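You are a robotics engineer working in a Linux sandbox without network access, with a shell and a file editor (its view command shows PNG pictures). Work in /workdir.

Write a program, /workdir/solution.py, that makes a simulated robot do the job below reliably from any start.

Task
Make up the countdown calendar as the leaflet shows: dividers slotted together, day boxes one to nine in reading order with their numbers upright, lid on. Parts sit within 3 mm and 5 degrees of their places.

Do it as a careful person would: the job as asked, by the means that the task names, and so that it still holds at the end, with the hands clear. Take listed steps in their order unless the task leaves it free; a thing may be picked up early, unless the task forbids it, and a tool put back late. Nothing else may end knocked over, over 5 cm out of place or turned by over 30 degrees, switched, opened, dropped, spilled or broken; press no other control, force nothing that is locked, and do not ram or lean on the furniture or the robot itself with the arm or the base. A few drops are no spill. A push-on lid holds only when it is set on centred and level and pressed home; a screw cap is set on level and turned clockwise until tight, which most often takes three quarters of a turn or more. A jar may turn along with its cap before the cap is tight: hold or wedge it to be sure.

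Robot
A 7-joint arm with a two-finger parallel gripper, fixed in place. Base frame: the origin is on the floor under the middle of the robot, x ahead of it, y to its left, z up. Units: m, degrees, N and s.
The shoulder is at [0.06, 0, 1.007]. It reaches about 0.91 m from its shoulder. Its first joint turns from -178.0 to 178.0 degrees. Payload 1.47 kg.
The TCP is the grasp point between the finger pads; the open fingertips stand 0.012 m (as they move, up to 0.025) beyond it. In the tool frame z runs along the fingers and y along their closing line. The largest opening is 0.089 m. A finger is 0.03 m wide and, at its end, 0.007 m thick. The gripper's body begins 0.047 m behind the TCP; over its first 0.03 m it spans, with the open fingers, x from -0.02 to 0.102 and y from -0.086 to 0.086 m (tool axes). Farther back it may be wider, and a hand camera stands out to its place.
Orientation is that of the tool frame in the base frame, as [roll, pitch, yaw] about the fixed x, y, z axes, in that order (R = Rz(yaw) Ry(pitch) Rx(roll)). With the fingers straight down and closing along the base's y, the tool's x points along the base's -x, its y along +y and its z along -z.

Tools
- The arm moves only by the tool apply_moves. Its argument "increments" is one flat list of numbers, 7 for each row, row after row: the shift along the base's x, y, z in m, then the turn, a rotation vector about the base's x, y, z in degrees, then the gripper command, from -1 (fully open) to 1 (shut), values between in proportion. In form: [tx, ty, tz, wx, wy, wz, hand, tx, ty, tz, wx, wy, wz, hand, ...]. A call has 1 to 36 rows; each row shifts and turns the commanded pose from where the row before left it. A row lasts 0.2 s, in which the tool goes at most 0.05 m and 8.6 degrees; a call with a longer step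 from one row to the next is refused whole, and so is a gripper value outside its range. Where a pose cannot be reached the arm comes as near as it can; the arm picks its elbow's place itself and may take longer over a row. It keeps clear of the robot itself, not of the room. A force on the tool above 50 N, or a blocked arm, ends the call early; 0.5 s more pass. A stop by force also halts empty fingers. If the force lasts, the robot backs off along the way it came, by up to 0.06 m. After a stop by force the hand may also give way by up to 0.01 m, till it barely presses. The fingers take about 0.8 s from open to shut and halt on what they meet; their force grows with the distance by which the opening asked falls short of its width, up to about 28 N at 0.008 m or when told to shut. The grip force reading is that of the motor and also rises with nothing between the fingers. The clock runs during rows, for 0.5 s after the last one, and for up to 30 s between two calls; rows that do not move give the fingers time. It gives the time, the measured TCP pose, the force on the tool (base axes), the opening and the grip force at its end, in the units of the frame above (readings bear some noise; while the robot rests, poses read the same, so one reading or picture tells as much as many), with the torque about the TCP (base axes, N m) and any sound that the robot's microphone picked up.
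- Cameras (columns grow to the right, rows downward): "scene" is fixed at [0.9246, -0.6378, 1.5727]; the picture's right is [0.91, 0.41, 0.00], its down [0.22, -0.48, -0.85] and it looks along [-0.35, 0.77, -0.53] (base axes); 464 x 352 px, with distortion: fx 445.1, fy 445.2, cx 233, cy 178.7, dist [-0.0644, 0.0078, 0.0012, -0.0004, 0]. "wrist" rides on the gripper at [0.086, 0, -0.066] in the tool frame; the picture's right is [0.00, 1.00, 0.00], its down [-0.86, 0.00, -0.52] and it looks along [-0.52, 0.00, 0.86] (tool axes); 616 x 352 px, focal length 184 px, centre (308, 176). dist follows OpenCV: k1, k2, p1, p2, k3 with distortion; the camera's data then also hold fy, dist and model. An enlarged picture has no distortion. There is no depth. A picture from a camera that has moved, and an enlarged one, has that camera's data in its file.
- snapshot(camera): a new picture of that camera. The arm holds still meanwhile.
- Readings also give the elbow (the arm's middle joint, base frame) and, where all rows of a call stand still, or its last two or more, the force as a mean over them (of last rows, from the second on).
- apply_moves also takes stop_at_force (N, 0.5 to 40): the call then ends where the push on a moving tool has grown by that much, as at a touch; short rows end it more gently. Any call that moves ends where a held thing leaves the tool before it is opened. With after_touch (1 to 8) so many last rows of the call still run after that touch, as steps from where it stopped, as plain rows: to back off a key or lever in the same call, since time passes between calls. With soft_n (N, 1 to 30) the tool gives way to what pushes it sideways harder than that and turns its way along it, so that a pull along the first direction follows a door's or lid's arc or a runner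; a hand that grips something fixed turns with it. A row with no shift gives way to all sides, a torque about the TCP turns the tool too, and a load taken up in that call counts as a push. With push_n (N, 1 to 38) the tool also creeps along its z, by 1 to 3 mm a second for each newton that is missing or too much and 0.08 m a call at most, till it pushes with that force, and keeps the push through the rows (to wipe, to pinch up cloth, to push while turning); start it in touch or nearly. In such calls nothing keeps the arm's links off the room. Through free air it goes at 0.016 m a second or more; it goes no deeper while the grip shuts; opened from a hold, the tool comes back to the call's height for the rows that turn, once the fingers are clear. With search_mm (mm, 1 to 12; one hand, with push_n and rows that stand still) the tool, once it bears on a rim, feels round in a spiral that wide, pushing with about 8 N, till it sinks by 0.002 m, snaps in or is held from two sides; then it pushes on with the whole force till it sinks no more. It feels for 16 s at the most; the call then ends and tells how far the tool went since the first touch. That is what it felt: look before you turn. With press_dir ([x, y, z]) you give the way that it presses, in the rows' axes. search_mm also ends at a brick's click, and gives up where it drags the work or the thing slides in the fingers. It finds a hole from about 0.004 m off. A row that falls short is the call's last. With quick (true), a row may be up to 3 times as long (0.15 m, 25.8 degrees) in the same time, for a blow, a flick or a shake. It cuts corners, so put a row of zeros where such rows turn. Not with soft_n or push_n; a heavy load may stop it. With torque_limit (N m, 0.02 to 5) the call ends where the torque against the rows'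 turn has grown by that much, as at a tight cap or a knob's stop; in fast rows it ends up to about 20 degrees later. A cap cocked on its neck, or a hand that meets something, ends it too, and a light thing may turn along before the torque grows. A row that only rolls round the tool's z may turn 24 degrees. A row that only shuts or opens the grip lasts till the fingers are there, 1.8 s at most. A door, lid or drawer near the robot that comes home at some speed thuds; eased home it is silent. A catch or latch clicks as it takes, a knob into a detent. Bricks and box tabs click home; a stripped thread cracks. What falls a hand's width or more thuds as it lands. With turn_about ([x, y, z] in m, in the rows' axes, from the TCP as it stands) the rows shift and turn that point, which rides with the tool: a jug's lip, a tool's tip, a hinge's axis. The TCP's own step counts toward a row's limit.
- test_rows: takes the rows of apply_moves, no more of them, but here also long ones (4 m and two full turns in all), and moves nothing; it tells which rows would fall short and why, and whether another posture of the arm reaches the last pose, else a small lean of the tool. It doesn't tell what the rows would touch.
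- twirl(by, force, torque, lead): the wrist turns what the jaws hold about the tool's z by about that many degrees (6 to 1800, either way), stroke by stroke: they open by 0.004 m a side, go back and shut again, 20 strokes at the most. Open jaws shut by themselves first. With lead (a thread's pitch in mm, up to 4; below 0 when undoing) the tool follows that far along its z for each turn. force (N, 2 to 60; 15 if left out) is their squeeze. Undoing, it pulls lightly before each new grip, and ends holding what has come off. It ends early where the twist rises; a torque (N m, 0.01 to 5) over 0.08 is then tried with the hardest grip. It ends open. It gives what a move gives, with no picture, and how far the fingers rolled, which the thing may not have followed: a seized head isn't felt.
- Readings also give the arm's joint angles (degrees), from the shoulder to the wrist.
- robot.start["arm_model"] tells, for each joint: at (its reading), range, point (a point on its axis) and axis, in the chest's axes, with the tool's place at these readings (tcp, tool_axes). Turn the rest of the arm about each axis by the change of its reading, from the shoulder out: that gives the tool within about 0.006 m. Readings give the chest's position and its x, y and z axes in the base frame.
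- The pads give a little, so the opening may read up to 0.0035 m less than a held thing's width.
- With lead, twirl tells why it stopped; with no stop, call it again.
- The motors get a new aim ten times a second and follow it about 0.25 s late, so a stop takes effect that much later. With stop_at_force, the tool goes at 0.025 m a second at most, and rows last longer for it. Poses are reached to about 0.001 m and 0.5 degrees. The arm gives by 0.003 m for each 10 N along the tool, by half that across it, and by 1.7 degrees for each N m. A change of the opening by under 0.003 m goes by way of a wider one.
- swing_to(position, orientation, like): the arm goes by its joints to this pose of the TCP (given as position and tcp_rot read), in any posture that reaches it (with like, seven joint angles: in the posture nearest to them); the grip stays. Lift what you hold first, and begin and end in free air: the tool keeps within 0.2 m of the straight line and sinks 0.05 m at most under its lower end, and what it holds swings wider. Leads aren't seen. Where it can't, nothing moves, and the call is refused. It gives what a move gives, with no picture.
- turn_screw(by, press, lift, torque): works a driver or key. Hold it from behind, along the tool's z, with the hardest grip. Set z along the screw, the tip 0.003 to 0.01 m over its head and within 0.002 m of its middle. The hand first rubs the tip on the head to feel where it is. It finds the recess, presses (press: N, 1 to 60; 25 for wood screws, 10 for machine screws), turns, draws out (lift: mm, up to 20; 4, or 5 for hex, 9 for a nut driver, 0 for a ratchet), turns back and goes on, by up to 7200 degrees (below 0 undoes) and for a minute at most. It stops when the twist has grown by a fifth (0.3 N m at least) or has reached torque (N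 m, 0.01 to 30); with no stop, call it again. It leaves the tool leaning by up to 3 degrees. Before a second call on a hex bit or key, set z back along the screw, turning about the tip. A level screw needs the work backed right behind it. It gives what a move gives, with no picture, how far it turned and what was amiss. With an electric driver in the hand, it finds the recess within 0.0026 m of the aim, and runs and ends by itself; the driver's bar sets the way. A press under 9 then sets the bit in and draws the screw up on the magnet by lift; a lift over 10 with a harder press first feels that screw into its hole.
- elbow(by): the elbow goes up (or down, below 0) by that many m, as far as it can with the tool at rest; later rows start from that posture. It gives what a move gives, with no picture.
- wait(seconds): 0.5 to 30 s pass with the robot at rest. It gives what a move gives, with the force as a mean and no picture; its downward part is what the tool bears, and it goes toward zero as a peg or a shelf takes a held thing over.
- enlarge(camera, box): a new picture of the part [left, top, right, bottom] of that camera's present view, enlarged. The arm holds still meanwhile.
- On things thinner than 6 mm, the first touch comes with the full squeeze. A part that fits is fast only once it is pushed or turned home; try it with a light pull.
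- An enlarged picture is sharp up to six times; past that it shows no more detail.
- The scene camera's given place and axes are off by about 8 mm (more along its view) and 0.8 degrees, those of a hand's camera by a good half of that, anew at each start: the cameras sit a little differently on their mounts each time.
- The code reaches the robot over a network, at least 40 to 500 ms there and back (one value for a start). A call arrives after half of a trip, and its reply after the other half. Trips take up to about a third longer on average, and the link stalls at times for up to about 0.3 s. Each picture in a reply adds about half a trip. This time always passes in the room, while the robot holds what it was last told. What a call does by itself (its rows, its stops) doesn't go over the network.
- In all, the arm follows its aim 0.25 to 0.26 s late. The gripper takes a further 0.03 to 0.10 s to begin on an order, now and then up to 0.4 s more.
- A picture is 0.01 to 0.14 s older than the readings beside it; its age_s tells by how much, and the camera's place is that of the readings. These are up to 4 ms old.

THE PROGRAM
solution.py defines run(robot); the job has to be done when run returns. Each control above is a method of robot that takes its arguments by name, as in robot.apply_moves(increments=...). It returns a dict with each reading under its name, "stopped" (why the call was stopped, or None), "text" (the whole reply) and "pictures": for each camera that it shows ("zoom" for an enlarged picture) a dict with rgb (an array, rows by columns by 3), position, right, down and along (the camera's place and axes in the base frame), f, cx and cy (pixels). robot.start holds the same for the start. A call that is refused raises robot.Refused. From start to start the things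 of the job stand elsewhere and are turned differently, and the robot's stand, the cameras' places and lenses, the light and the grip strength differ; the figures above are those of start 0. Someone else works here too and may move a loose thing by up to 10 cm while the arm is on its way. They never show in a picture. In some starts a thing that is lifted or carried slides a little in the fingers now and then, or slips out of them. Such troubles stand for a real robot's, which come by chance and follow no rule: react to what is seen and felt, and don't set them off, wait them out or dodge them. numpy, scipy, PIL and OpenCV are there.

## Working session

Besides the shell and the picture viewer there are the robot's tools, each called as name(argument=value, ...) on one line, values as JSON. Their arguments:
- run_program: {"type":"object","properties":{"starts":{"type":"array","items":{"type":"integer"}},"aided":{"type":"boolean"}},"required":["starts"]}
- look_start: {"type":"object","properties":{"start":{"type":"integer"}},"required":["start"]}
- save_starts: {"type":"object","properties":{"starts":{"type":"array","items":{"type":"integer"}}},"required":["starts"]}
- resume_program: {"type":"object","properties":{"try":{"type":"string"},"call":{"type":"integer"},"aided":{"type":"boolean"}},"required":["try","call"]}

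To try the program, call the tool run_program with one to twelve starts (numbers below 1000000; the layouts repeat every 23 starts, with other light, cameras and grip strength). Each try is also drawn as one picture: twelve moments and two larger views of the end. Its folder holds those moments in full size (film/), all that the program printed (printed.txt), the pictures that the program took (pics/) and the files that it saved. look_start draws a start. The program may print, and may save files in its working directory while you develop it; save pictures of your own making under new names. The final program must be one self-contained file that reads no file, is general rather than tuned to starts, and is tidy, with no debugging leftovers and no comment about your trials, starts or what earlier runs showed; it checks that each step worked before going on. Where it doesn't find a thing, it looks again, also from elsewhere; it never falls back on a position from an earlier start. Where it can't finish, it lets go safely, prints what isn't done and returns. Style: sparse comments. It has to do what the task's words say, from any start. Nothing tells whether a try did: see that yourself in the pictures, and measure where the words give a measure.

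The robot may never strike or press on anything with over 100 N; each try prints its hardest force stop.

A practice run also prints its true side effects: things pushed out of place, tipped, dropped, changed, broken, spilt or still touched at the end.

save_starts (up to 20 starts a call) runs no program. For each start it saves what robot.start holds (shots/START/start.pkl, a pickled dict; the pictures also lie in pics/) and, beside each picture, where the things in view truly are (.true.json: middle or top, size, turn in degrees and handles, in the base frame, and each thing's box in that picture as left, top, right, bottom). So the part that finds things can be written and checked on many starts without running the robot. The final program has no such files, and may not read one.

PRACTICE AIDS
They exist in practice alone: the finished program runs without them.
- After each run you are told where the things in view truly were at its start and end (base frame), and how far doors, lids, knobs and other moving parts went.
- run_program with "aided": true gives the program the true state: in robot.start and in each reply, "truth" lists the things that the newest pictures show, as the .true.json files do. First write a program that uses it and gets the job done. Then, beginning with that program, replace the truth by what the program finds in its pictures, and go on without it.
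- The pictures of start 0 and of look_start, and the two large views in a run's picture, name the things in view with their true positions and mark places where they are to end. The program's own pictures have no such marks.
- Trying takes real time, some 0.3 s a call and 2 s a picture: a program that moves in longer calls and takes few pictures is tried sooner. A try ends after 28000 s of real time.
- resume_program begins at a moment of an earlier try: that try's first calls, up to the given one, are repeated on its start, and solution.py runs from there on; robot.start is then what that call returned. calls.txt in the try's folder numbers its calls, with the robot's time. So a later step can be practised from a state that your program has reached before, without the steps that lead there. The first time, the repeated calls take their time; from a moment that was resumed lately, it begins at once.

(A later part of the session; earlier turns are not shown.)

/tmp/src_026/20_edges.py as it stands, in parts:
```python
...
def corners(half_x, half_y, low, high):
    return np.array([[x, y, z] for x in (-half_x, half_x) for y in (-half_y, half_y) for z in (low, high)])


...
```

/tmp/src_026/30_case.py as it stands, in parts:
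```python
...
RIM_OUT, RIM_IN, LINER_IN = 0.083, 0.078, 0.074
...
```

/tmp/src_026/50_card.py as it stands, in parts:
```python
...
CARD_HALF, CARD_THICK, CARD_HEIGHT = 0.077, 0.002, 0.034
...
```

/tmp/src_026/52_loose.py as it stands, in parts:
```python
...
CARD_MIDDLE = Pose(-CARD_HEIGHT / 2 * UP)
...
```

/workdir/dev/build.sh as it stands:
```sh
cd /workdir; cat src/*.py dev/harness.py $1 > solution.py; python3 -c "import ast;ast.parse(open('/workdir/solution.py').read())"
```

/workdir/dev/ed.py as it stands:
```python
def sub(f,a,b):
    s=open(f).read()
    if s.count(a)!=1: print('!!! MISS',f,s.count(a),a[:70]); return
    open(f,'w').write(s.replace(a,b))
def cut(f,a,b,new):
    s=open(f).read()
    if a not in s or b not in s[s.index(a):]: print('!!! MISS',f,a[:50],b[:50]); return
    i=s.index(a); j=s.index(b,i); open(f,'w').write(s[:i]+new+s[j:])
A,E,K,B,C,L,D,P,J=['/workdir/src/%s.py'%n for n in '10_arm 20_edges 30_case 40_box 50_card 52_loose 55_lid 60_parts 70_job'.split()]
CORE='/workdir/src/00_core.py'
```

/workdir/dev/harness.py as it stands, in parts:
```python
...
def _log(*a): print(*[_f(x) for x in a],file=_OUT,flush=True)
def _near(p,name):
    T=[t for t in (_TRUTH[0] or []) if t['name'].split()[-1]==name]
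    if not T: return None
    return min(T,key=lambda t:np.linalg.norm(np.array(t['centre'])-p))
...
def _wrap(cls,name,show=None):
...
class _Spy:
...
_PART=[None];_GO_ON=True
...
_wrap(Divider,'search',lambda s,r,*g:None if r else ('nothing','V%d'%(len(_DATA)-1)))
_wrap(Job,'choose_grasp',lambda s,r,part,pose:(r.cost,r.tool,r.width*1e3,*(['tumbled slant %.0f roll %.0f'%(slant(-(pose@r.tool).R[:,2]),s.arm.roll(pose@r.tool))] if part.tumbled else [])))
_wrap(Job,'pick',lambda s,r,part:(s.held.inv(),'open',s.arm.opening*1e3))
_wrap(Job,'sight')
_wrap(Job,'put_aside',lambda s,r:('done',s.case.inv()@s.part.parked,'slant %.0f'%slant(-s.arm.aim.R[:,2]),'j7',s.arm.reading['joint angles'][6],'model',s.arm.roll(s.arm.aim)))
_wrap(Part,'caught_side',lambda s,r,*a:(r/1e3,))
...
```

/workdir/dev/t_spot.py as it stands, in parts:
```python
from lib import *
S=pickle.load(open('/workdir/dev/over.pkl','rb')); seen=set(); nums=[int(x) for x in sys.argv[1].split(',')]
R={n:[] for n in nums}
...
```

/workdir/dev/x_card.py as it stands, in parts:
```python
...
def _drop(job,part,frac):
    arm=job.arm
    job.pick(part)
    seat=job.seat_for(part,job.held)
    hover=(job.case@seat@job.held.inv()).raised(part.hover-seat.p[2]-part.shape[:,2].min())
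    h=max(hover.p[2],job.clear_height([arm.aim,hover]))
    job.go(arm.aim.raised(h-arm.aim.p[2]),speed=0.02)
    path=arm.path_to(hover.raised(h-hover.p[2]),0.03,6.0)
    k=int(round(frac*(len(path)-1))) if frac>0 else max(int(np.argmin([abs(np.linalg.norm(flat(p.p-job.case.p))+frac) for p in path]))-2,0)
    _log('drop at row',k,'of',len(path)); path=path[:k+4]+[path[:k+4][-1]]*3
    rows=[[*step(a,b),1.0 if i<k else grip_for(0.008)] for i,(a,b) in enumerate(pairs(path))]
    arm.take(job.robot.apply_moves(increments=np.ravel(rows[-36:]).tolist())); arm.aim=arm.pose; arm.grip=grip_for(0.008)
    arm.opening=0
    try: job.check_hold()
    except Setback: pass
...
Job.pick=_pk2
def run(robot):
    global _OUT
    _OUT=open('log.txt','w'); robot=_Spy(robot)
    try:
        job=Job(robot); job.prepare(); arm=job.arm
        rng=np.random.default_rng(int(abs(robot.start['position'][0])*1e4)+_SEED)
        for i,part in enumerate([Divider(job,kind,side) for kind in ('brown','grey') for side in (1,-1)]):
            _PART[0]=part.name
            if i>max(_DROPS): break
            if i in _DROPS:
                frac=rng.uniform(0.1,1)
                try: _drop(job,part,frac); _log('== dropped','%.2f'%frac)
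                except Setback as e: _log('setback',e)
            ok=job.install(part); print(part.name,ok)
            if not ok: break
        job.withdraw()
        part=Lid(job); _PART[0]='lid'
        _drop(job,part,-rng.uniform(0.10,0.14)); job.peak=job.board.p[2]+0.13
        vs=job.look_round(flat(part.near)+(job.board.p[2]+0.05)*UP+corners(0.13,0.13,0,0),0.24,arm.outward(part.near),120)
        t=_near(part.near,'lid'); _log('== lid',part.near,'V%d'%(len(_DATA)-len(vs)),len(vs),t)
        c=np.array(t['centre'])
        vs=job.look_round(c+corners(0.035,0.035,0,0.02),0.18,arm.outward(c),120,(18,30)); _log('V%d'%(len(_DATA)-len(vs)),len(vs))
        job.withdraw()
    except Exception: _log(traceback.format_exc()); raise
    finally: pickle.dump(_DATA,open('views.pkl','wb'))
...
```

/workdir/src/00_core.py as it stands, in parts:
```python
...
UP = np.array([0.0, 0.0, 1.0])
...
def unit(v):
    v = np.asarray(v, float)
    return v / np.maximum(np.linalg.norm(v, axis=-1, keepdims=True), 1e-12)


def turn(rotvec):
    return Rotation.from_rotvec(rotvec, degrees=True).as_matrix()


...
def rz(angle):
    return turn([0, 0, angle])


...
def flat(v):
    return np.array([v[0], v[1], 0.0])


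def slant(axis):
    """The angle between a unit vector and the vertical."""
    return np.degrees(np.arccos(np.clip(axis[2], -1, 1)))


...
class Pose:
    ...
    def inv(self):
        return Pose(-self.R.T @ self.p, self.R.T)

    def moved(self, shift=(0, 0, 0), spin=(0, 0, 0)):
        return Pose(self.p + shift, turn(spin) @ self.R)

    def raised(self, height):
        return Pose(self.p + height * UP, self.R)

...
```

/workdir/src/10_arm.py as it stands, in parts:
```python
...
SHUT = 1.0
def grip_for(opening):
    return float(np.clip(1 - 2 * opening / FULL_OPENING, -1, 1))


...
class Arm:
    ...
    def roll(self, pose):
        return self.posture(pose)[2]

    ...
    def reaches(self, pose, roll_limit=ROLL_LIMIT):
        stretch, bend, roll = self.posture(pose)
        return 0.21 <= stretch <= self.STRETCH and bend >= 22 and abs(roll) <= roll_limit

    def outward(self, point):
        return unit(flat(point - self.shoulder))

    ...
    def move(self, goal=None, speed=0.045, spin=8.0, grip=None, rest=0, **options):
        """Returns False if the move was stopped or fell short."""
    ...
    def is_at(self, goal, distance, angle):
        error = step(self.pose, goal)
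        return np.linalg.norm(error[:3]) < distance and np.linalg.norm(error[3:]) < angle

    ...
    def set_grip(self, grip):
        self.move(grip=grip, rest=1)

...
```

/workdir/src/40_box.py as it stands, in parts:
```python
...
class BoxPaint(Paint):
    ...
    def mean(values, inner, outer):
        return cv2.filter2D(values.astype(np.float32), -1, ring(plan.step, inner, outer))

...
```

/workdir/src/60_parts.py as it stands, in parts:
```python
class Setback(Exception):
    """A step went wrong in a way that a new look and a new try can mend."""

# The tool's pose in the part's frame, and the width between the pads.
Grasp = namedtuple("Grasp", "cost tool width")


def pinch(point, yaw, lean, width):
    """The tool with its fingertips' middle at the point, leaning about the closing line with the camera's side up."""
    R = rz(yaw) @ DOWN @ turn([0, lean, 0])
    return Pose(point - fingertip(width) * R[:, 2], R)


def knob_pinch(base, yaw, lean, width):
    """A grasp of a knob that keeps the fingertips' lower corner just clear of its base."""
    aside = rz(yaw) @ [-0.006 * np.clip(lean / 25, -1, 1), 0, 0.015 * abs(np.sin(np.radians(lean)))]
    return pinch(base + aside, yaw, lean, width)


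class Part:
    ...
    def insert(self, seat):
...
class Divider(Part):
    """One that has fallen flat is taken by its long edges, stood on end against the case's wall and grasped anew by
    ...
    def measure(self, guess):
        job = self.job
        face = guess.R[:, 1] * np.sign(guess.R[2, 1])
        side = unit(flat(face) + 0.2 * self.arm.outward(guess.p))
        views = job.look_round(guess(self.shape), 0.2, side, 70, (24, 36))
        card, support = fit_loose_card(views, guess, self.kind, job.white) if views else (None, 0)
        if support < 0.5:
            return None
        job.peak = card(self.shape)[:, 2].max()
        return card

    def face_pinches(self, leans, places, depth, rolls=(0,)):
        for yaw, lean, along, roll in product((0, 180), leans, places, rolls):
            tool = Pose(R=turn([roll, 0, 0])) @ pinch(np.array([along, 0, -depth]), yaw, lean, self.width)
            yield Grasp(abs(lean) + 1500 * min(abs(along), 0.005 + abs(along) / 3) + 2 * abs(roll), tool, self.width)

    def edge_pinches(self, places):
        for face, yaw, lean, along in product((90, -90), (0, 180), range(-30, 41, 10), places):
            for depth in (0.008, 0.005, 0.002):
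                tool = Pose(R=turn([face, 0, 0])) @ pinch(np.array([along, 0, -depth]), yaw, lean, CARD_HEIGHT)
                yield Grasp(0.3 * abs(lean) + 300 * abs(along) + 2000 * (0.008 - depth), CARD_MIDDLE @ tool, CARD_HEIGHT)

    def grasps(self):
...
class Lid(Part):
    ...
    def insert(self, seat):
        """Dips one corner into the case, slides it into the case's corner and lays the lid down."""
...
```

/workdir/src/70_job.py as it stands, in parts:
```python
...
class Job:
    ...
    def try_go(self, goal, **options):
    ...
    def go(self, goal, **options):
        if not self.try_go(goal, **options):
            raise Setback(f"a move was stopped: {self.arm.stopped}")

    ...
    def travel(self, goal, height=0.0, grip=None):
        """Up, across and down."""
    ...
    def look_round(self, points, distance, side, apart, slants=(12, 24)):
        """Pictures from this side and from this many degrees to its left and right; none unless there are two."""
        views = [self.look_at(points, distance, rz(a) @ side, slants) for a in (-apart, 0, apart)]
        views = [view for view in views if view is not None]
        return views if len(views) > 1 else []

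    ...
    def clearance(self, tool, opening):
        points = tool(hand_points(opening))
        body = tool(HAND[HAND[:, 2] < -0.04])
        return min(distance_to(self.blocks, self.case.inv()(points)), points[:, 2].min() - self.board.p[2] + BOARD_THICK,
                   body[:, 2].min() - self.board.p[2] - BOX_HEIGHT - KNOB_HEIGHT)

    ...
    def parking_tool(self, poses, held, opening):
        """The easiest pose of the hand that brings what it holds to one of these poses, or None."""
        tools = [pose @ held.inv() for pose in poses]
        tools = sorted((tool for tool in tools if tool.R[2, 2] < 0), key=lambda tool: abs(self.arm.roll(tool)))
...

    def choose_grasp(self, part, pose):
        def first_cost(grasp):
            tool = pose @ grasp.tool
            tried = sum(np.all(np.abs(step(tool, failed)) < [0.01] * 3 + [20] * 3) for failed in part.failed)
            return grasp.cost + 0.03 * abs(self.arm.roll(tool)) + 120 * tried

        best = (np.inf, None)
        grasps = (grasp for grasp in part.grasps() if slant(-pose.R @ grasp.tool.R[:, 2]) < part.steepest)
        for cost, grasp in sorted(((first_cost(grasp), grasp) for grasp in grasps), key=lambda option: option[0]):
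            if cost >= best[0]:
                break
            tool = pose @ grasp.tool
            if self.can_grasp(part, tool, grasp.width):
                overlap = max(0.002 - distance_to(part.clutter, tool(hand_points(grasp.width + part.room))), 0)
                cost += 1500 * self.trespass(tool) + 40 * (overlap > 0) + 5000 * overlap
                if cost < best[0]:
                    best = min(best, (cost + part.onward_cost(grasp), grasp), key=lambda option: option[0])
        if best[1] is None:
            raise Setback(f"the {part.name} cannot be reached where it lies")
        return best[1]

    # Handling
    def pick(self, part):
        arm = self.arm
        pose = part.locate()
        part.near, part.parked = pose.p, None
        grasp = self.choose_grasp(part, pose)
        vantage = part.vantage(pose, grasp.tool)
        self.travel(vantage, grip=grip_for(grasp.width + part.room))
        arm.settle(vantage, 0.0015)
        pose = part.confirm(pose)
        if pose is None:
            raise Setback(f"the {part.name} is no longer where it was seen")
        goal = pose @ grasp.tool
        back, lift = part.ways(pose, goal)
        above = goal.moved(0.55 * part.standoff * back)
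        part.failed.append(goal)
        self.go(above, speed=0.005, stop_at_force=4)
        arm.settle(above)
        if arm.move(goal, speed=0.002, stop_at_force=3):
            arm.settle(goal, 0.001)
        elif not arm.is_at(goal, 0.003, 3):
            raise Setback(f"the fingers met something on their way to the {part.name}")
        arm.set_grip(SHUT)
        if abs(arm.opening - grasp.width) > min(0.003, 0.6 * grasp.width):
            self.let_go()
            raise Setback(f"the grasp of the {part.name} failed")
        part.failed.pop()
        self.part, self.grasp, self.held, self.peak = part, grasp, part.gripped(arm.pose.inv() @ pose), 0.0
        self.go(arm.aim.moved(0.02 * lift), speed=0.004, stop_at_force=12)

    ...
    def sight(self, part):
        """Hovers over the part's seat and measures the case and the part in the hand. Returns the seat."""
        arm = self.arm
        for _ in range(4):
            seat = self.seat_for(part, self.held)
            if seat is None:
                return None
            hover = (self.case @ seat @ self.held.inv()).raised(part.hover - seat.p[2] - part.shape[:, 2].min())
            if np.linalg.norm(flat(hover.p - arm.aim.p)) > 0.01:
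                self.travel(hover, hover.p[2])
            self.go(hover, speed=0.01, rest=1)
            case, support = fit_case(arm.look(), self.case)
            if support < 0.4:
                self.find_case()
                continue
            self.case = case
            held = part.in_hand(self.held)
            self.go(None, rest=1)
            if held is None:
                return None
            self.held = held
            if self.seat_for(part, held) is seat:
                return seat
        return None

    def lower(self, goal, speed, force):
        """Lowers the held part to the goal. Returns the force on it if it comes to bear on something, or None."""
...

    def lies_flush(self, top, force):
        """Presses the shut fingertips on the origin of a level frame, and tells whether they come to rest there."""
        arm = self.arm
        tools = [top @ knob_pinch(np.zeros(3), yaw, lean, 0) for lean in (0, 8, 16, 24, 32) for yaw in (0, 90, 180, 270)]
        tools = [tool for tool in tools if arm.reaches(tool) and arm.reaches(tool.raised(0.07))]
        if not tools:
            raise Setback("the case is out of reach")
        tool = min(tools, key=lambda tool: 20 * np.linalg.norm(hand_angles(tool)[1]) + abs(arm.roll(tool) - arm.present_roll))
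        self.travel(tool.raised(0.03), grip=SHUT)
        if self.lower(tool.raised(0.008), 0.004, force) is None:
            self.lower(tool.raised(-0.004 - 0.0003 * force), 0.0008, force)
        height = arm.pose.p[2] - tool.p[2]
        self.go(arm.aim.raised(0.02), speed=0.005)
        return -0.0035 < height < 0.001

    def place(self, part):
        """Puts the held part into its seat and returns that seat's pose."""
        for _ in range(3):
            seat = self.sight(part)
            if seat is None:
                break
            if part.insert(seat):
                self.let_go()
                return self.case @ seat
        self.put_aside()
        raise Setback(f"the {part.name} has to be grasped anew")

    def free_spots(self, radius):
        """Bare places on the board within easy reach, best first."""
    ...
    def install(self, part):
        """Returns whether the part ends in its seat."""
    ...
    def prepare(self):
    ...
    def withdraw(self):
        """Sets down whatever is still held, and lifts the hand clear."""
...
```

View /tmp/m.png

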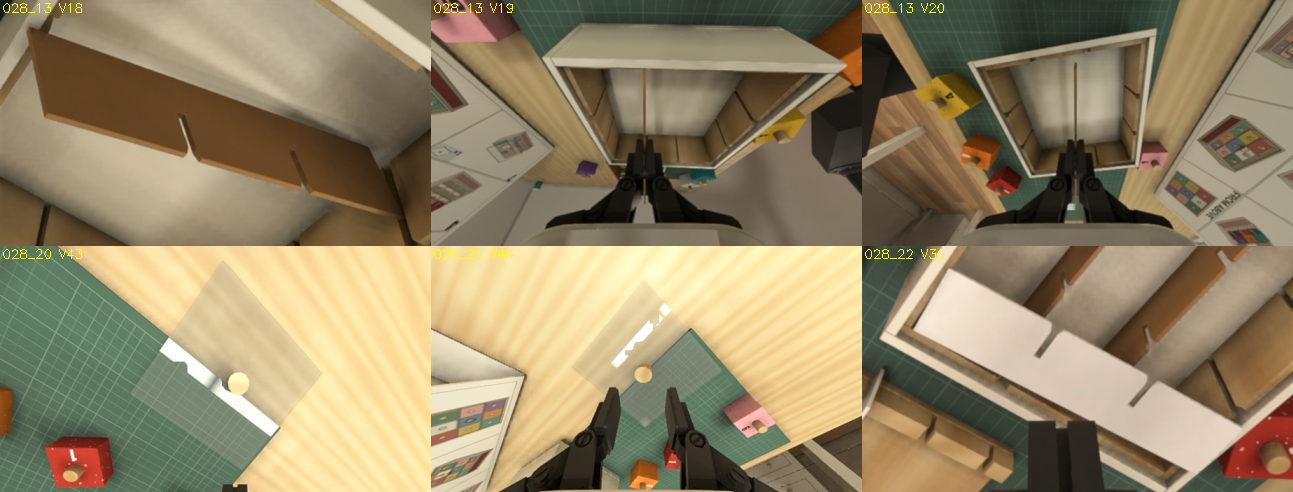

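```bash
cd /workdir && cat > /tmp/e.py <<'E'
import sys; sys.path.insert(0,'/workdir/dev')
from ed import *
sub(J,"""            if np.linalg.norm(flat(hover.p - arm.aim.p)) > 0.01:
""","""            if not arm.is_at(hover.raised(arm.pose.p[2] - hover.p[2]), 0.01, 8):
""")
sub(P,"""# The tool's pose in the part's frame, and the width between the pads.
Grasp = namedtuple("Grasp", "cost tool width")
""","""# The tool's pose in the part's frame, the width between the pads, and how much further they feel for the ground.
Grasp = namedtuple("Grasp", "cost tool width feel", defaults=[0.0])
""")
sub(P,"""            for depth in (0.008, 0.005, 0.002):
                tool = Pose(R=turn([face, 0, 0])) @ pinch(np.array([along, 0, -depth]), yaw, lean, CARD_HEIGHT)
                yield Grasp(0.3 * abs(lean) + 300 * abs(along) + 2000 * (0.008 - depth), CARD_MIDDLE @ tool, CARD_HEIGHT)
""","""            for depth, feel in ((0.008, 0), (0.005, 0), (0.001, 0.004), (-0.002, 0.006)):
                tool = CARD_MIDDLE @ Pose(R=turn([face, 0, 0])) @ pinch([along, 0, -depth], yaw, lean, CARD_HEIGHT)
                yield Grasp(0.3 * abs(lean) + 300 * abs(along) + 2000 * (0.008 - depth), tool, CARD_HEIGHT, feel)
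""")
sub(P,"""        job.peak = card(self.shape)[:, 2].max()
        return card
""","""        job.peak = card(self.shape)[:, 2].max()
        plate = card @ CARD_MIDDLE
        if abs(plate.R[2, 2]) < 0.08 and abs(plate.R[2, 1]) > 0.9:
            # One that lies almost flat does lie flat.
            plate = plate.moved(spin=np.degrees(np.cross(plate.R[:, 2], unit(flat(plate.R[:, 2])))))
        return plate @ CARD_MIDDLE.inv()
""")
sub(J,"""        arm.set_grip(SHUT)
""","""        if grasp.feel:
            arm.move(arm.aim @ Pose(grasp.feel * UP), speed=0.0008, stop_at_force=3)
        arm.set_grip(SHUT)
""")
sub(J,"""        if best[1] is None:
            raise Setback(f"the {part.name} cannot be reached where it lies")
        return best[1]
""","""        return best[1]
""")
sub(J,"""        grasp = self.choose_grasp(part, pose)
""","""        grasp = self.choose_grasp(part, pose)
        if grasp is None:
            self.nudge(pose(part.shape))
            raise Setback(f"the fingers could not get round the {part.name}")
""")
cut(J,"    def lies_flush(","    def place(",'''    def fingertips_over(self, top):
        """Brings the shut fingertips over the origin of a level frame. Returns the pose in which they touch it."""
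        def cost(tool):
            cramped = self.clearance(tool, 0) < 0.0015
            return 20 * slant(-tool.R[:, 2]) + abs(arm.roll(tool) - arm.present_roll) + 1000 * cramped

        arm = self.arm
        tools = [top @ knob_pinch(np.zeros(3), yaw, lean, 0) for lean in range(0, 33, 8) for yaw in (0, 90, 180, 270)]
        tools = [tool for tool in tools if arm.reaches(tool) and arm.reaches(tool.raised(0.07))]
        if not tools:
            raise Setback("a part is out of reach")
        tool = min(tools, key=cost)
        self.travel(tool.raised(0.03), grip=SHUT)
        return tool

    def lies_flush(self, top, force):
        """Presses on the origin of a level frame, and tells whether the fingertips come to rest there."""
        tool = self.fingertips_over(top)
        if self.lower(tool.raised(0.008), 0.004, force) is None:
            self.lower(tool.raised(-0.004 - 0.0003 * force), 0.0008, force)
        height = self.arm.pose.p[2] - tool.p[2]
        self.go(self.arm.aim.raised(0.02), speed=0.005)
        return -0.0035 < height < 0.001

    def nudge(self, body):
        """Draws a part with these corners a little way toward more room, with the fingertips on its top."""
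        middle, top = body.mean(0), body[:, 2].max()
        beside = np.abs(self.case.inv()(middle)[:2]).max() - RIM_OUT
        way = np.sign(beside) * (middle - self.case.p) if beside < 0.06 else self.board.p - middle
        tool = self.fingertips_over(Pose(flat(middle) + top * UP, self.case.R))
        if self.lower(tool.raised(middle[2] - top - 0.005), 0.0015, 2) is not None:
            self.try_go(self.arm.aim.moved(0.02 * unit(flat(way))), speed=0.003, stop_at_force=5)
        self.go(self.arm.aim.raised(0.02), speed=0.005)

''')
H='/workdir/dev/harness.py'
sub(H,"lambda s,r,part,pose:(r.cost,","lambda s,r,part,pose:('none',) if r is None else (r.cost,")
sub(H,"_wrap(Job,'sight')","_wrap(Job,'sight')\n_wrap(Job,'nudge',lambda s,r,b:(s.case.inv()(b.mean(0)),s.case.inv()@s.arm.pose))")
X='/workdir/dev/x_card.py'
s=open(X).read().replace('grip_for(0.008)','grip_for(part.width+0.006)')
open('/workdir/dev/x_base.py','w').write(s[:s.index('def run(')])
E
python /tmp/e.py; cat > dev/x_flat.py <<'E'
def _lay(job,part,where):
    arm=job.arm; job.pick(part)
    if where is None:
        spot=next(job.free_spots(0.07)); opts=[Pose(spot+0.006*UP,rz(a))@Pose(R=turn([r,0,0]))@Pose(CARD_HEIGHT*UP) for a in range(0,360,20) for r in (40,-40)]
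    else: opts=[job.case@Pose(R=rz(q))@Pose([0,where*np.sign(r),0.003],turn([r,0,0]))@Pose(CARD_HEIGHT*UP)@Pose(R=rz(a)) for a in (0,180) for q in (0,90) for r in (50,-50)]
    tool=job.parking_tool(opts,job.held,0.016)
    job.travel(tool.raised(0.03)); job.lower(tool,0.003,3); part.near=(arm.pose@job.held).p; job.held=None
    arm.move(grip=grip_for(0.016),rest=2); arm.move(arm.aim@Pose([0,0,-0.04]),speed=0.005); job.peak=job.board.p[2]+0.07
def run(robot):
    global _OUT
    _OUT=open('log.txt','w'); robot=_Spy(robot)
    try:
        job=Job(robot); job.prepare(); arm=job.arm
        rng=np.random.default_rng(int(abs(robot.start['position'][0])*1e4)+1)
        for side,where in ((1,None),(-1,-0.035)):
            part=Divider(job,'brown',side); _PART[0]=part.name
            try: _lay(job,part,where); _log('== laid')
            except Setback as e: _log('setback',e)
            ok=job.install(part); print(part.name,ok)
        job.withdraw()
        part=Lid(job); _PART[0]='lid'
        for _ in range(2):
            try: _drop(job,part,-rng.uniform(0.10,0.14)); break
            except Setback as e: _log('setback',e)
        job.peak=job.board.p[2]+0.13
        vs=job.look_round(flat(part.near)+(job.board.p[2]+0.05)*UP+corners(0.13,0.13,0,0),0.24,arm.outward(part.near),120)
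        t=_near(part.near,'lid'); _log('== lid',part.near,'V%d'%(len(_DATA)-len(vs)),len(vs),t)
        c=np.array(t['centre'])
        vs=job.look_round(c+corners(0.035,0.035,0,0.02),0.18,arm.outward(c),120,(18,30)); _log('V%d'%(len(_DATA)-len(vs)),len(vs))
        job.withdraw()
    except Exception: _log(traceback.format_exc()); raise
    finally: pickle.dump(_DATA,open('views.pkl','wb'))
E
sh dev/build.sh "dev/x_base.py dev/x_flat.py"
```

```text
(no output)
```

run_program(starts=[9,22,3,14,16,20], aided=true)

```text
start 9: the program crashed; ended at 87 s after 33 calls; force stops 0; side effects: calendar divider0 is still touched; picture: runs/029_start9/film.png
truly, at the start (base frame, m): calendar case middle [0.397, 0.355, 0.779], turned -45.0 degrees; divider middle [0.263, 0.525, 0.771], turned -45.0 degrees; divider middle [0.32, 0.582, 0.771], turned -45.0 degrees; divider middle [0.235, 0.497, 0.771], turned -45.0 degrees; divider middle [0.292, 0.554, 0.771], turned -45.0 degrees; day box middle [0.314, 0.254, 0.77], turned -102.0 degrees; day box middle [0.138, 0.449, 0.77], turned -75.0 degrees; day box middle [0.609, 0.329, 0.77], turned -177.0 degrees; day box middle [0.215, 0.665, 0.77], turned -133.0 degrees; day box middle [0.548, -0.035, 0.77], turned -10.0 degrees; day box middle [0.356, 0.129, 0.769], turned -151.0 degrees; day box middle [0.163, 0.612, 0.77], turned 148.0 degrees; day box middle [0.589, 0.039, 0.77], turned -61.0 degrees; day box middle [0.026, 0.569, 0.767], turned -92.0 degrees; calendar lid middle [0.729, 0.205, 0.76], turned 57.0 degrees; project board middle [0.383, 0.341, 0.744], turned -45.0 degrees
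truly, at the end (base frame, m): calendar case middle [0.397, 0.355, 0.779], turned -45.0 degrees; divider middle [0.263, 0.526, 0.792], turned -45.0 degrees; divider middle [0.32, 0.582, 0.771], turned -45.0 degrees; divider middle [0.235, 0.498, 0.771], turned -45.0 degrees; divider middle [0.292, 0.554, 0.771], turned -45.0 degrees; day box middle [0.314, 0.254, 0.77], turned -102.0 degrees; day box middle [0.138, 0.449, 0.77], turned -75.0 degrees; day box middle [0.609, 0.329, 0.77], turned -177.0 degrees; day box middle [0.215, 0.665, 0.77], turned -133.0 degrees; day box middle [0.548, -0.035, 0.77], turned -10.0 degrees; day box middle [0.356, 0.129, 0.769], turned -151.0 degrees; day box middle [0.163, 0.612, 0.77], turned 148.0 degrees; day box middle [0.589, 0.039, 0.77], turned -61.0 degrees; day box middle [0.026, 0.569, 0.767], turned -92.0 degrees; calendar lid middle [0.729, 0.205, 0.76], turned 57.0 degrees; card stand middle [0.278, 0.54, 0.758], turned -45.0 degrees
Traceback (most recent call last):
  File "solution.py", line 2377, in run
    try: _lay(job,part,where); _log('== laid')
         ~~~~^^^^^^^^^^^^^^^^
  File "solution.py", line 2367, in _lay
    job.travel(tool.raised(0.03)); job.lower(tool,0.003,3); part.near=(arm.pose@job.held).p; job.held=None
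               ^^^^^^^^^^^
AttributeError: 'NoneType' object has no attribute 'raised'

start 22: the program crashed; ended at 76 s after 34 calls; force stops 0; side effects: calendar divider0 is still touched; picture: runs/029_start22/film.png
truly, at the start (base frame, m): calendar case middle [0.439, 0.402, 0.779], turned -44.0 degrees; divider middle [0.302, 0.569, 0.771], turned -44.0 degrees; divider middle [0.357, 0.627, 0.771], turned -44.0 degrees; divider middle [0.274, 0.54, 0.771], turned -44.0 degrees; divider middle [0.33, 0.598, 0.771], turned -44.0 degrees; day box middle [0.319, 0.336, 0.77], turned -11.0 degrees; day box middle [0.264, 0.729, 0.77], turned 82.0 degrees; day box middle [0.507, 0.161, 0.77], turned 119.0 degrees; day box middle [0.176, 0.391, 0.769], turned 157.0 degrees; day box middle [0.361, 0.208, 0.768], turned 160.0 degrees; day box middle [0.468, 0.554, 0.77], turned -124.0 degrees; day box middle [0.141, 0.691, 0.766], turned 141.0 degrees; day box middle [0.594, 0.073, 0.77], turned 122.0 degrees; day box middle [0.199, 0.657, 0.77], turned 137.0 degrees; calendar lid middle [0.759, 0.217, 0.76], turned -170.0 degrees; project board middle [0.425, 0.387, 0.744], turned -44.0 degrees
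truly, at the end (base frame, m): calendar case middle [0.439, 0.402, 0.779], turned -44.0 degrees; divider middle [0.3, 0.569, 0.791], turned -44.0 degrees; divider middle [0.357, 0.626, 0.771], turned -44.0 degrees; divider middle [0.273, 0.54, 0.771], turned -44.0 degrees; divider middle [0.329, 0.597, 0.771], turned -44.0 degrees; day box middle [0.319, 0.336, 0.77], turned -11.0 degrees; day box middle [0.264, 0.729, 0.77], turned 82.0 degrees; day box middle [0.507, 0.161, 0.77], turned 119.0 degrees; day box middle [0.176, 0.391, 0.769], turned 157.0 degrees; day box middle [0.361, 0.208, 0.768], turned 160.0 degrees; day box middle [0.468, 0.554, 0.77], turned -124.0 degrees; day box middle [0.141, 0.691, 0.766], turned 141.0 degrees; day box middle [0.594, 0.073, 0.77], turned 122.0 degrees; day box middle [0.199, 0.657, 0.77], turned 137.0 degrees; calendar lid middle [0.759, 0.217, 0.76], turned -170.0 degrees; card stand middle [0.315, 0.583, 0.758], turned -44.0 degrees
Traceback (most recent call last):
  File "solution.py", line 2377, in run
    try: _lay(job,part,where); _log('== laid')
         ~~~~^^^^^^^^^^^^^^^^
  File "solution.py", line 2367, in _lay
    job.travel(tool.raised(0.03)); job.lower(tool,0.003,3); part.near=(arm.pose@job.held).p; job.held=None
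               ^^^^^^^^^^^
AttributeError: 'NoneType' object has no attribute 'raised'

start 3: the program crashed; ended at 74 s after 35 calls; force stops 0; side effects: calendar divider0 is still touched; picture: runs/029_start3/film.png
truly, at the start (base frame, m): calendar case middle [0.286, 0.456, 0.779], turned -45.0 degrees; divider middle [0.152, 0.626, 0.771], turned -45.0 degrees; divider middle [0.209, 0.682, 0.771], turned -45.0 degrees; divider middle [0.124, 0.598, 0.771], turned -45.0 degrees; divider middle [0.18, 0.654, 0.771], turned -45.0 degrees; day box middle [0.185, 0.323, 0.77], turned -161.0 degrees; day box middle [0.142, 0.788, 0.77], turned 105.0 degrees; day box middle [0.54, 0.389, 0.77], turned 160.0 degrees; day box middle [0.054, 0.526, 0.77], turned 82.0 degrees; day box middle [0.307, 0.256, 0.77], turned 148.0 degrees; day box middle [0.446, 0.293, 0.77], turned -129.0 degrees; day box middle [-0.049, 0.606, 0.77], turned 168.0 degrees; day box middle [0.378, 0.581, 0.768], turned 101.0 degrees; day box middle [0.007, 0.771, 0.767], turned -85.0 degrees; calendar lid middle [0.505, 0.117, 0.76], turned 6.0 degrees; project board middle [0.272, 0.442, 0.744], turned -45.0 degrees
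truly, at the end (base frame, m): calendar case middle [0.286, 0.456, 0.779], turned -45.0 degrees; divider middle [0.152, 0.626, 0.791], turned -45.0 degrees; divider middle [0.209, 0.682, 0.771], turned -45.0 degrees; divider middle [0.124, 0.597, 0.771], turned -45.0 degrees; divider middle [0.18, 0.654, 0.771], turned -45.0 degrees; day box middle [0.185, 0.323, 0.77], turned -161.0 degrees; day box middle [0.142, 0.788, 0.77], turned 105.0 degrees; day box middle [0.54, 0.389, 0.77], turned 160.0 degrees; day box middle [0.054, 0.526, 0.77], turned 82.0 degrees; day box middle [0.307, 0.256, 0.77], turned 148.0 degrees; day box middle [0.446, 0.293, 0.77], turned -129.0 degrees; day box middle [-0.049, 0.606, 0.77], turned 168.0 degrees; day box middle [0.378, 0.581, 0.768], turned 101.0 degrees; day box middle [0.007, 0.771, 0.767], turned -85.0 degrees; calendar lid middle [0.505, 0.117, 0.76], turned 6.0 degrees; card stand middle [0.166, 0.64, 0.758], turned -45.0 degrees
Traceback (most recent call last):
  File "solution.py", line 2377, in run
    try: _lay(job,part,where); _log('== laid')
         ~~~~^^^^^^^^^^^^^^^^
  File "solution.py", line 2367, in _lay
    job.travel(tool.raised(0.03)); job.lower(tool,0.003,3); part.near=(arm.pose@job.held).p; job.held=None
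               ^^^^^^^^^^^
AttributeError: 'NoneType' object has no attribute 'raised'

start 14: the program crashed; ended at 87 s after 34 calls; force stops 0; side effects: calendar divider0 is still touched; picture: runs/029_start14/film.png
truly, at the start (base frame, m): calendar case middle [0.47, 0.271, 0.779], turned -44.0 degrees; divider middle [0.334, 0.439, 0.771], turned -44.0 degrees; divider middle [0.39, 0.496, 0.771], turned -44.0 degrees; divider middle [0.306, 0.411, 0.771], turned -44.0 degrees; divider middle [0.362, 0.468, 0.771], turned -44.0 degrees; day box middle [0.414, 0.148, 0.77], turned 34.0 degrees; day box middle [0.405, 0.595, 0.762], turned -77.0 degrees; day box middle [0.62, -0.08, 0.77], turned -109.0 degrees; day box middle [0.249, 0.307, 0.77], turned 140.0 degrees; day box middle [0.542, 0.005, 0.77], turned 126.0 degrees; day box middle [0.663, 0.294, 0.768], turned 89.0 degrees; day box middle [0.123, 0.428, 0.77], turned 41.0 degrees; day box middle [0.449, 0.077, 0.77], turned 158.0 degrees; day box middle [0.172, 0.502, 0.77], turned 169.0 degrees; calendar lid middle [0.734, 0.041, 0.76], turned 0.0 degrees; card stand middle [0.348, 0.453, 0.758], turned -44.0 degrees
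truly, at the end (base frame, m): calendar case middle [0.47, 0.271, 0.779], turned -44.0 degrees; divider middle [0.334, 0.44, 0.791], turned -44.0 degrees; divider middle [0.39, 0.496, 0.771], turned -44.0 degrees; divider middle [0.306, 0.41, 0.771], turned -44.0 degrees; divider middle [0.362, 0.467, 0.771], turned -44.0 degrees; day box middle [0.414, 0.148, 0.77], turned 34.0 degrees; day box middle [0.405, 0.595, 0.762], turned -77.0 degrees; day box middle [0.62, -0.08, 0.77], turned -109.0 degrees; day box middle [0.249, 0.307, 0.77], turned 140.0 degrees; day box middle [0.542, 0.005, 0.77], turned 126.0 degrees; day box middle [0.663, 0.294, 0.768], turned 89.0 degrees; day box middle [0.123, 0.428, 0.77], turned 41.0 degrees; day box middle [0.449, 0.077, 0.77], turned 158.0 degrees; day box middle [0.172, 0.502, 0.77], turned 169.0 degrees; calendar lid middle [0.734, 0.041, 0.76], turned 0.0 degrees; card stand middle [0.348, 0.453, 0.758], turned -44.0 degrees
Traceback (most recent call last):
  File "solution.py", line 2377, in run
    try: _lay(job,part,where); _log('== laid')
         ~~~~^^^^^^^^^^^^^^^^
  File "solution.py", line 2367, in _lay
    job.travel(tool.raised(0.03)); job.lower(tool,0.003,3); part.near=(arm.pose@job.held).p; job.held=None
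               ^^^^^^^^^^^
AttributeError: 'NoneType' object has no attribute 'raised'

start 16: the program crashed; ended at 87 s after 37 calls; force stops 0; side effects: calendar divider0 is still touched; picture: runs/029_start16/film.png
truly, at the start (base frame, m): calendar case middle [0.39, 0.429, 0.779], turned 27.0 degrees; divider middle [0.223, 0.555, 0.771], turned -45.0 degrees; divider middle [0.279, 0.612, 0.771], turned -45.0 degrees; divider middle [0.194, 0.527, 0.771], turned -45.0 degrees; divider middle [0.251, 0.583, 0.771], turned -45.0 degrees; day box middle [0.457, 0.148, 0.77], turned 66.0 degrees; day box middle [0.006, 0.494, 0.77], turned -98.0 degrees; day box middle [0.496, 0.058, 0.77], turned 23.0 degrees; day box middle [0.165, 0.325, 0.77], turned 113.0 degrees; day box middle [0.261, 0.271, 0.77], turned -81.0 degrees; day box middle [0.57, 0.395, 0.767], turned -35.0 degrees; day box middle [0.044, 0.666, 0.766], turned -21.0 degrees; day box middle [0.448, 0.24, 0.77], turned 72.0 degrees; day box middle [0.141, 0.681, 0.77], turned -177.0 degrees; calendar lid middle [0.683, 0.235, 0.76], turned 75.0 degrees
truly, at the end (base frame, m): calendar case middle [0.39, 0.429, 0.779], turned 27.0 degrees; divider middle [0.223, 0.556, 0.79], turned -45.0 degrees; divider middle [0.28, 0.612, 0.771], turned -45.0 degrees; divider middle [0.195, 0.527, 0.771], turned -45.0 degrees; divider middle [0.251, 0.584, 0.771], turned -45.0 degrees; day box middle [0.457, 0.148, 0.77], turned 66.0 degrees; day box middle [0.006, 0.494, 0.77], turned -98.0 degrees; day box middle [0.496, 0.058, 0.77], turned 23.0 degrees; day box middle [0.165, 0.325, 0.77], turned 113.0 degrees; day box middle [0.261, 0.271, 0.77], turned -81.0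 degrees; day box middle [0.57, 0.395, 0.767], turned -35.0 degrees; day box middle [0.044, 0.666, 0.766], turned -21.0 degrees; day box middle [0.448, 0.24, 0.77], turned 72.0 degrees; day box middle [0.141, 0.681, 0.77], turned -177.0 degrees; calendar lid middle [0.683, 0.235, 0.76], turned 75.0 degrees; card stand middle [0.237, 0.57, 0.758], turned -45.0 degrees
Traceback (most recent call last):
  File "solution.py", line 2377, in run
    try: _lay(job,part,where); _log('== laid')
         ~~~~^^^^^^^^^^^^^^^^
  File "solution.py", line 2367, in _lay
    job.travel(tool.raised(0.03)); job.lower(tool,0.003,3); part.near=(arm.pose@job.held).p; job.held=None
               ^^^^^^^^^^^
AttributeError: 'NoneType' object has no attribute 'raised'

start 20: the program crashed; ended at 78 s after 34 calls; force stops 0; side effects: calendar divider0 is still touched; picture: runs/029_start20/film.png
truly, at the start (base frame, m): calendar case middle [0.445, 0.492, 0.779], turned -53.0 degrees; divider middle [0.258, 0.59, 0.771], turned -45.0 degrees; divider middle [0.315, 0.647, 0.771], turned -45.0 degrees; divider middle [0.23, 0.562, 0.771], turned -45.0 degrees; divider middle [0.286, 0.619, 0.771], turned -45.0 degrees; day box middle [0.538, 0.248, 0.77], turned 168.0 degrees; day box middle [0.071, 0.506, 0.77], turned -78.0 degrees; day box middle [0.243, 0.328, 0.77], turned -20.0 degrees; day box middle [0.016, 0.612, 0.768], turned -158.0 degrees; day box middle [0.317, 0.259, 0.77], turned 130.0 degrees; day box middle [0.631, 0.145, 0.77], turned -137.0 degrees; day box middle [0.072, 0.679, 0.767], turned -55.0 degrees; day box middle [0.467, 0.317, 0.77], turned -28.0 degrees; day box middle [0.176, 0.687, 0.77], turned -18.0 degrees; calendar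 lid middle [0.714, 0.308, 0.76], turned 43.0 degrees; card stand middle [0.272, 0.605, 0.758], turned -45.0 degrees
truly, at the end (base frame, m): calendar case middle [0.445, 0.492, 0.779], turned -53.0 degrees; divider middle [0.258, 0.591, 0.791], turned -45.0 degrees; divider middle [0.315, 0.647, 0.771], turned -45.0 degrees; divider middle [0.23, 0.562, 0.771], turned -45.0 degrees; divider middle [0.286, 0.619, 0.771], turned -45.0 degrees; day box middle [0.538, 0.248, 0.77], turned 168.0 degrees; day box middle [0.071, 0.506, 0.77], turned -78.0 degrees; day box middle [0.243, 0.328, 0.77], turned -20.0 degrees; day box middle [0.317, 0.259, 0.77], turned 130.0 degrees; day box middle [0.631, 0.145, 0.77], turned -137.0 degrees; day box middle [0.467, 0.317, 0.77], turned -28.0 degrees; day box middle [0.176, 0.687, 0.77], turned -18.0 degrees; calendar lid middle [0.714, 0.308, 0.76], turned 43.0 degrees; card stand middle [0.272, 0.605, 0.758], turned -45.0 degrees; project board middle [0.378, 0.407, 0.744], turned -45.0 degrees; leaflet middle [0.592, 0.687, 0.873], turned -36.0 degrees
Traceback (most recent call last):
  File "solution.py", line 2377, in run
    try: _lay(job,part,where); _log('== laid')
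         ~~~~^^^^^^^^^^^^^^^^
  File "solution.py", line 2367, in _lay
    job.travel(tool.raised(0.03)); job.lower(tool,0.003,3); part.near=(arm.pose@job.held).p; job.held=None
               ^^^^^^^^^^^
AttributeError: 'NoneType' object has no attribute 'raised'
```

```bash
cd /workdir && sed -i 's/spot+0.006\*UP/spot+0.014*UP/; s/(40,-40)/(22,-22)/; s/(50,-50)/(28,-28)/' dev/x_flat.py && sed -i 's/    job.travel(tool.raised(0.03))/    if tool is None: raise Setback("no lay")\n    job.travel(tool.raised(0.03))/' dev/x_flat.py && sh dev/build.sh "dev/x_base.py dev/x_flat.py"
```

```text
(no output)
```

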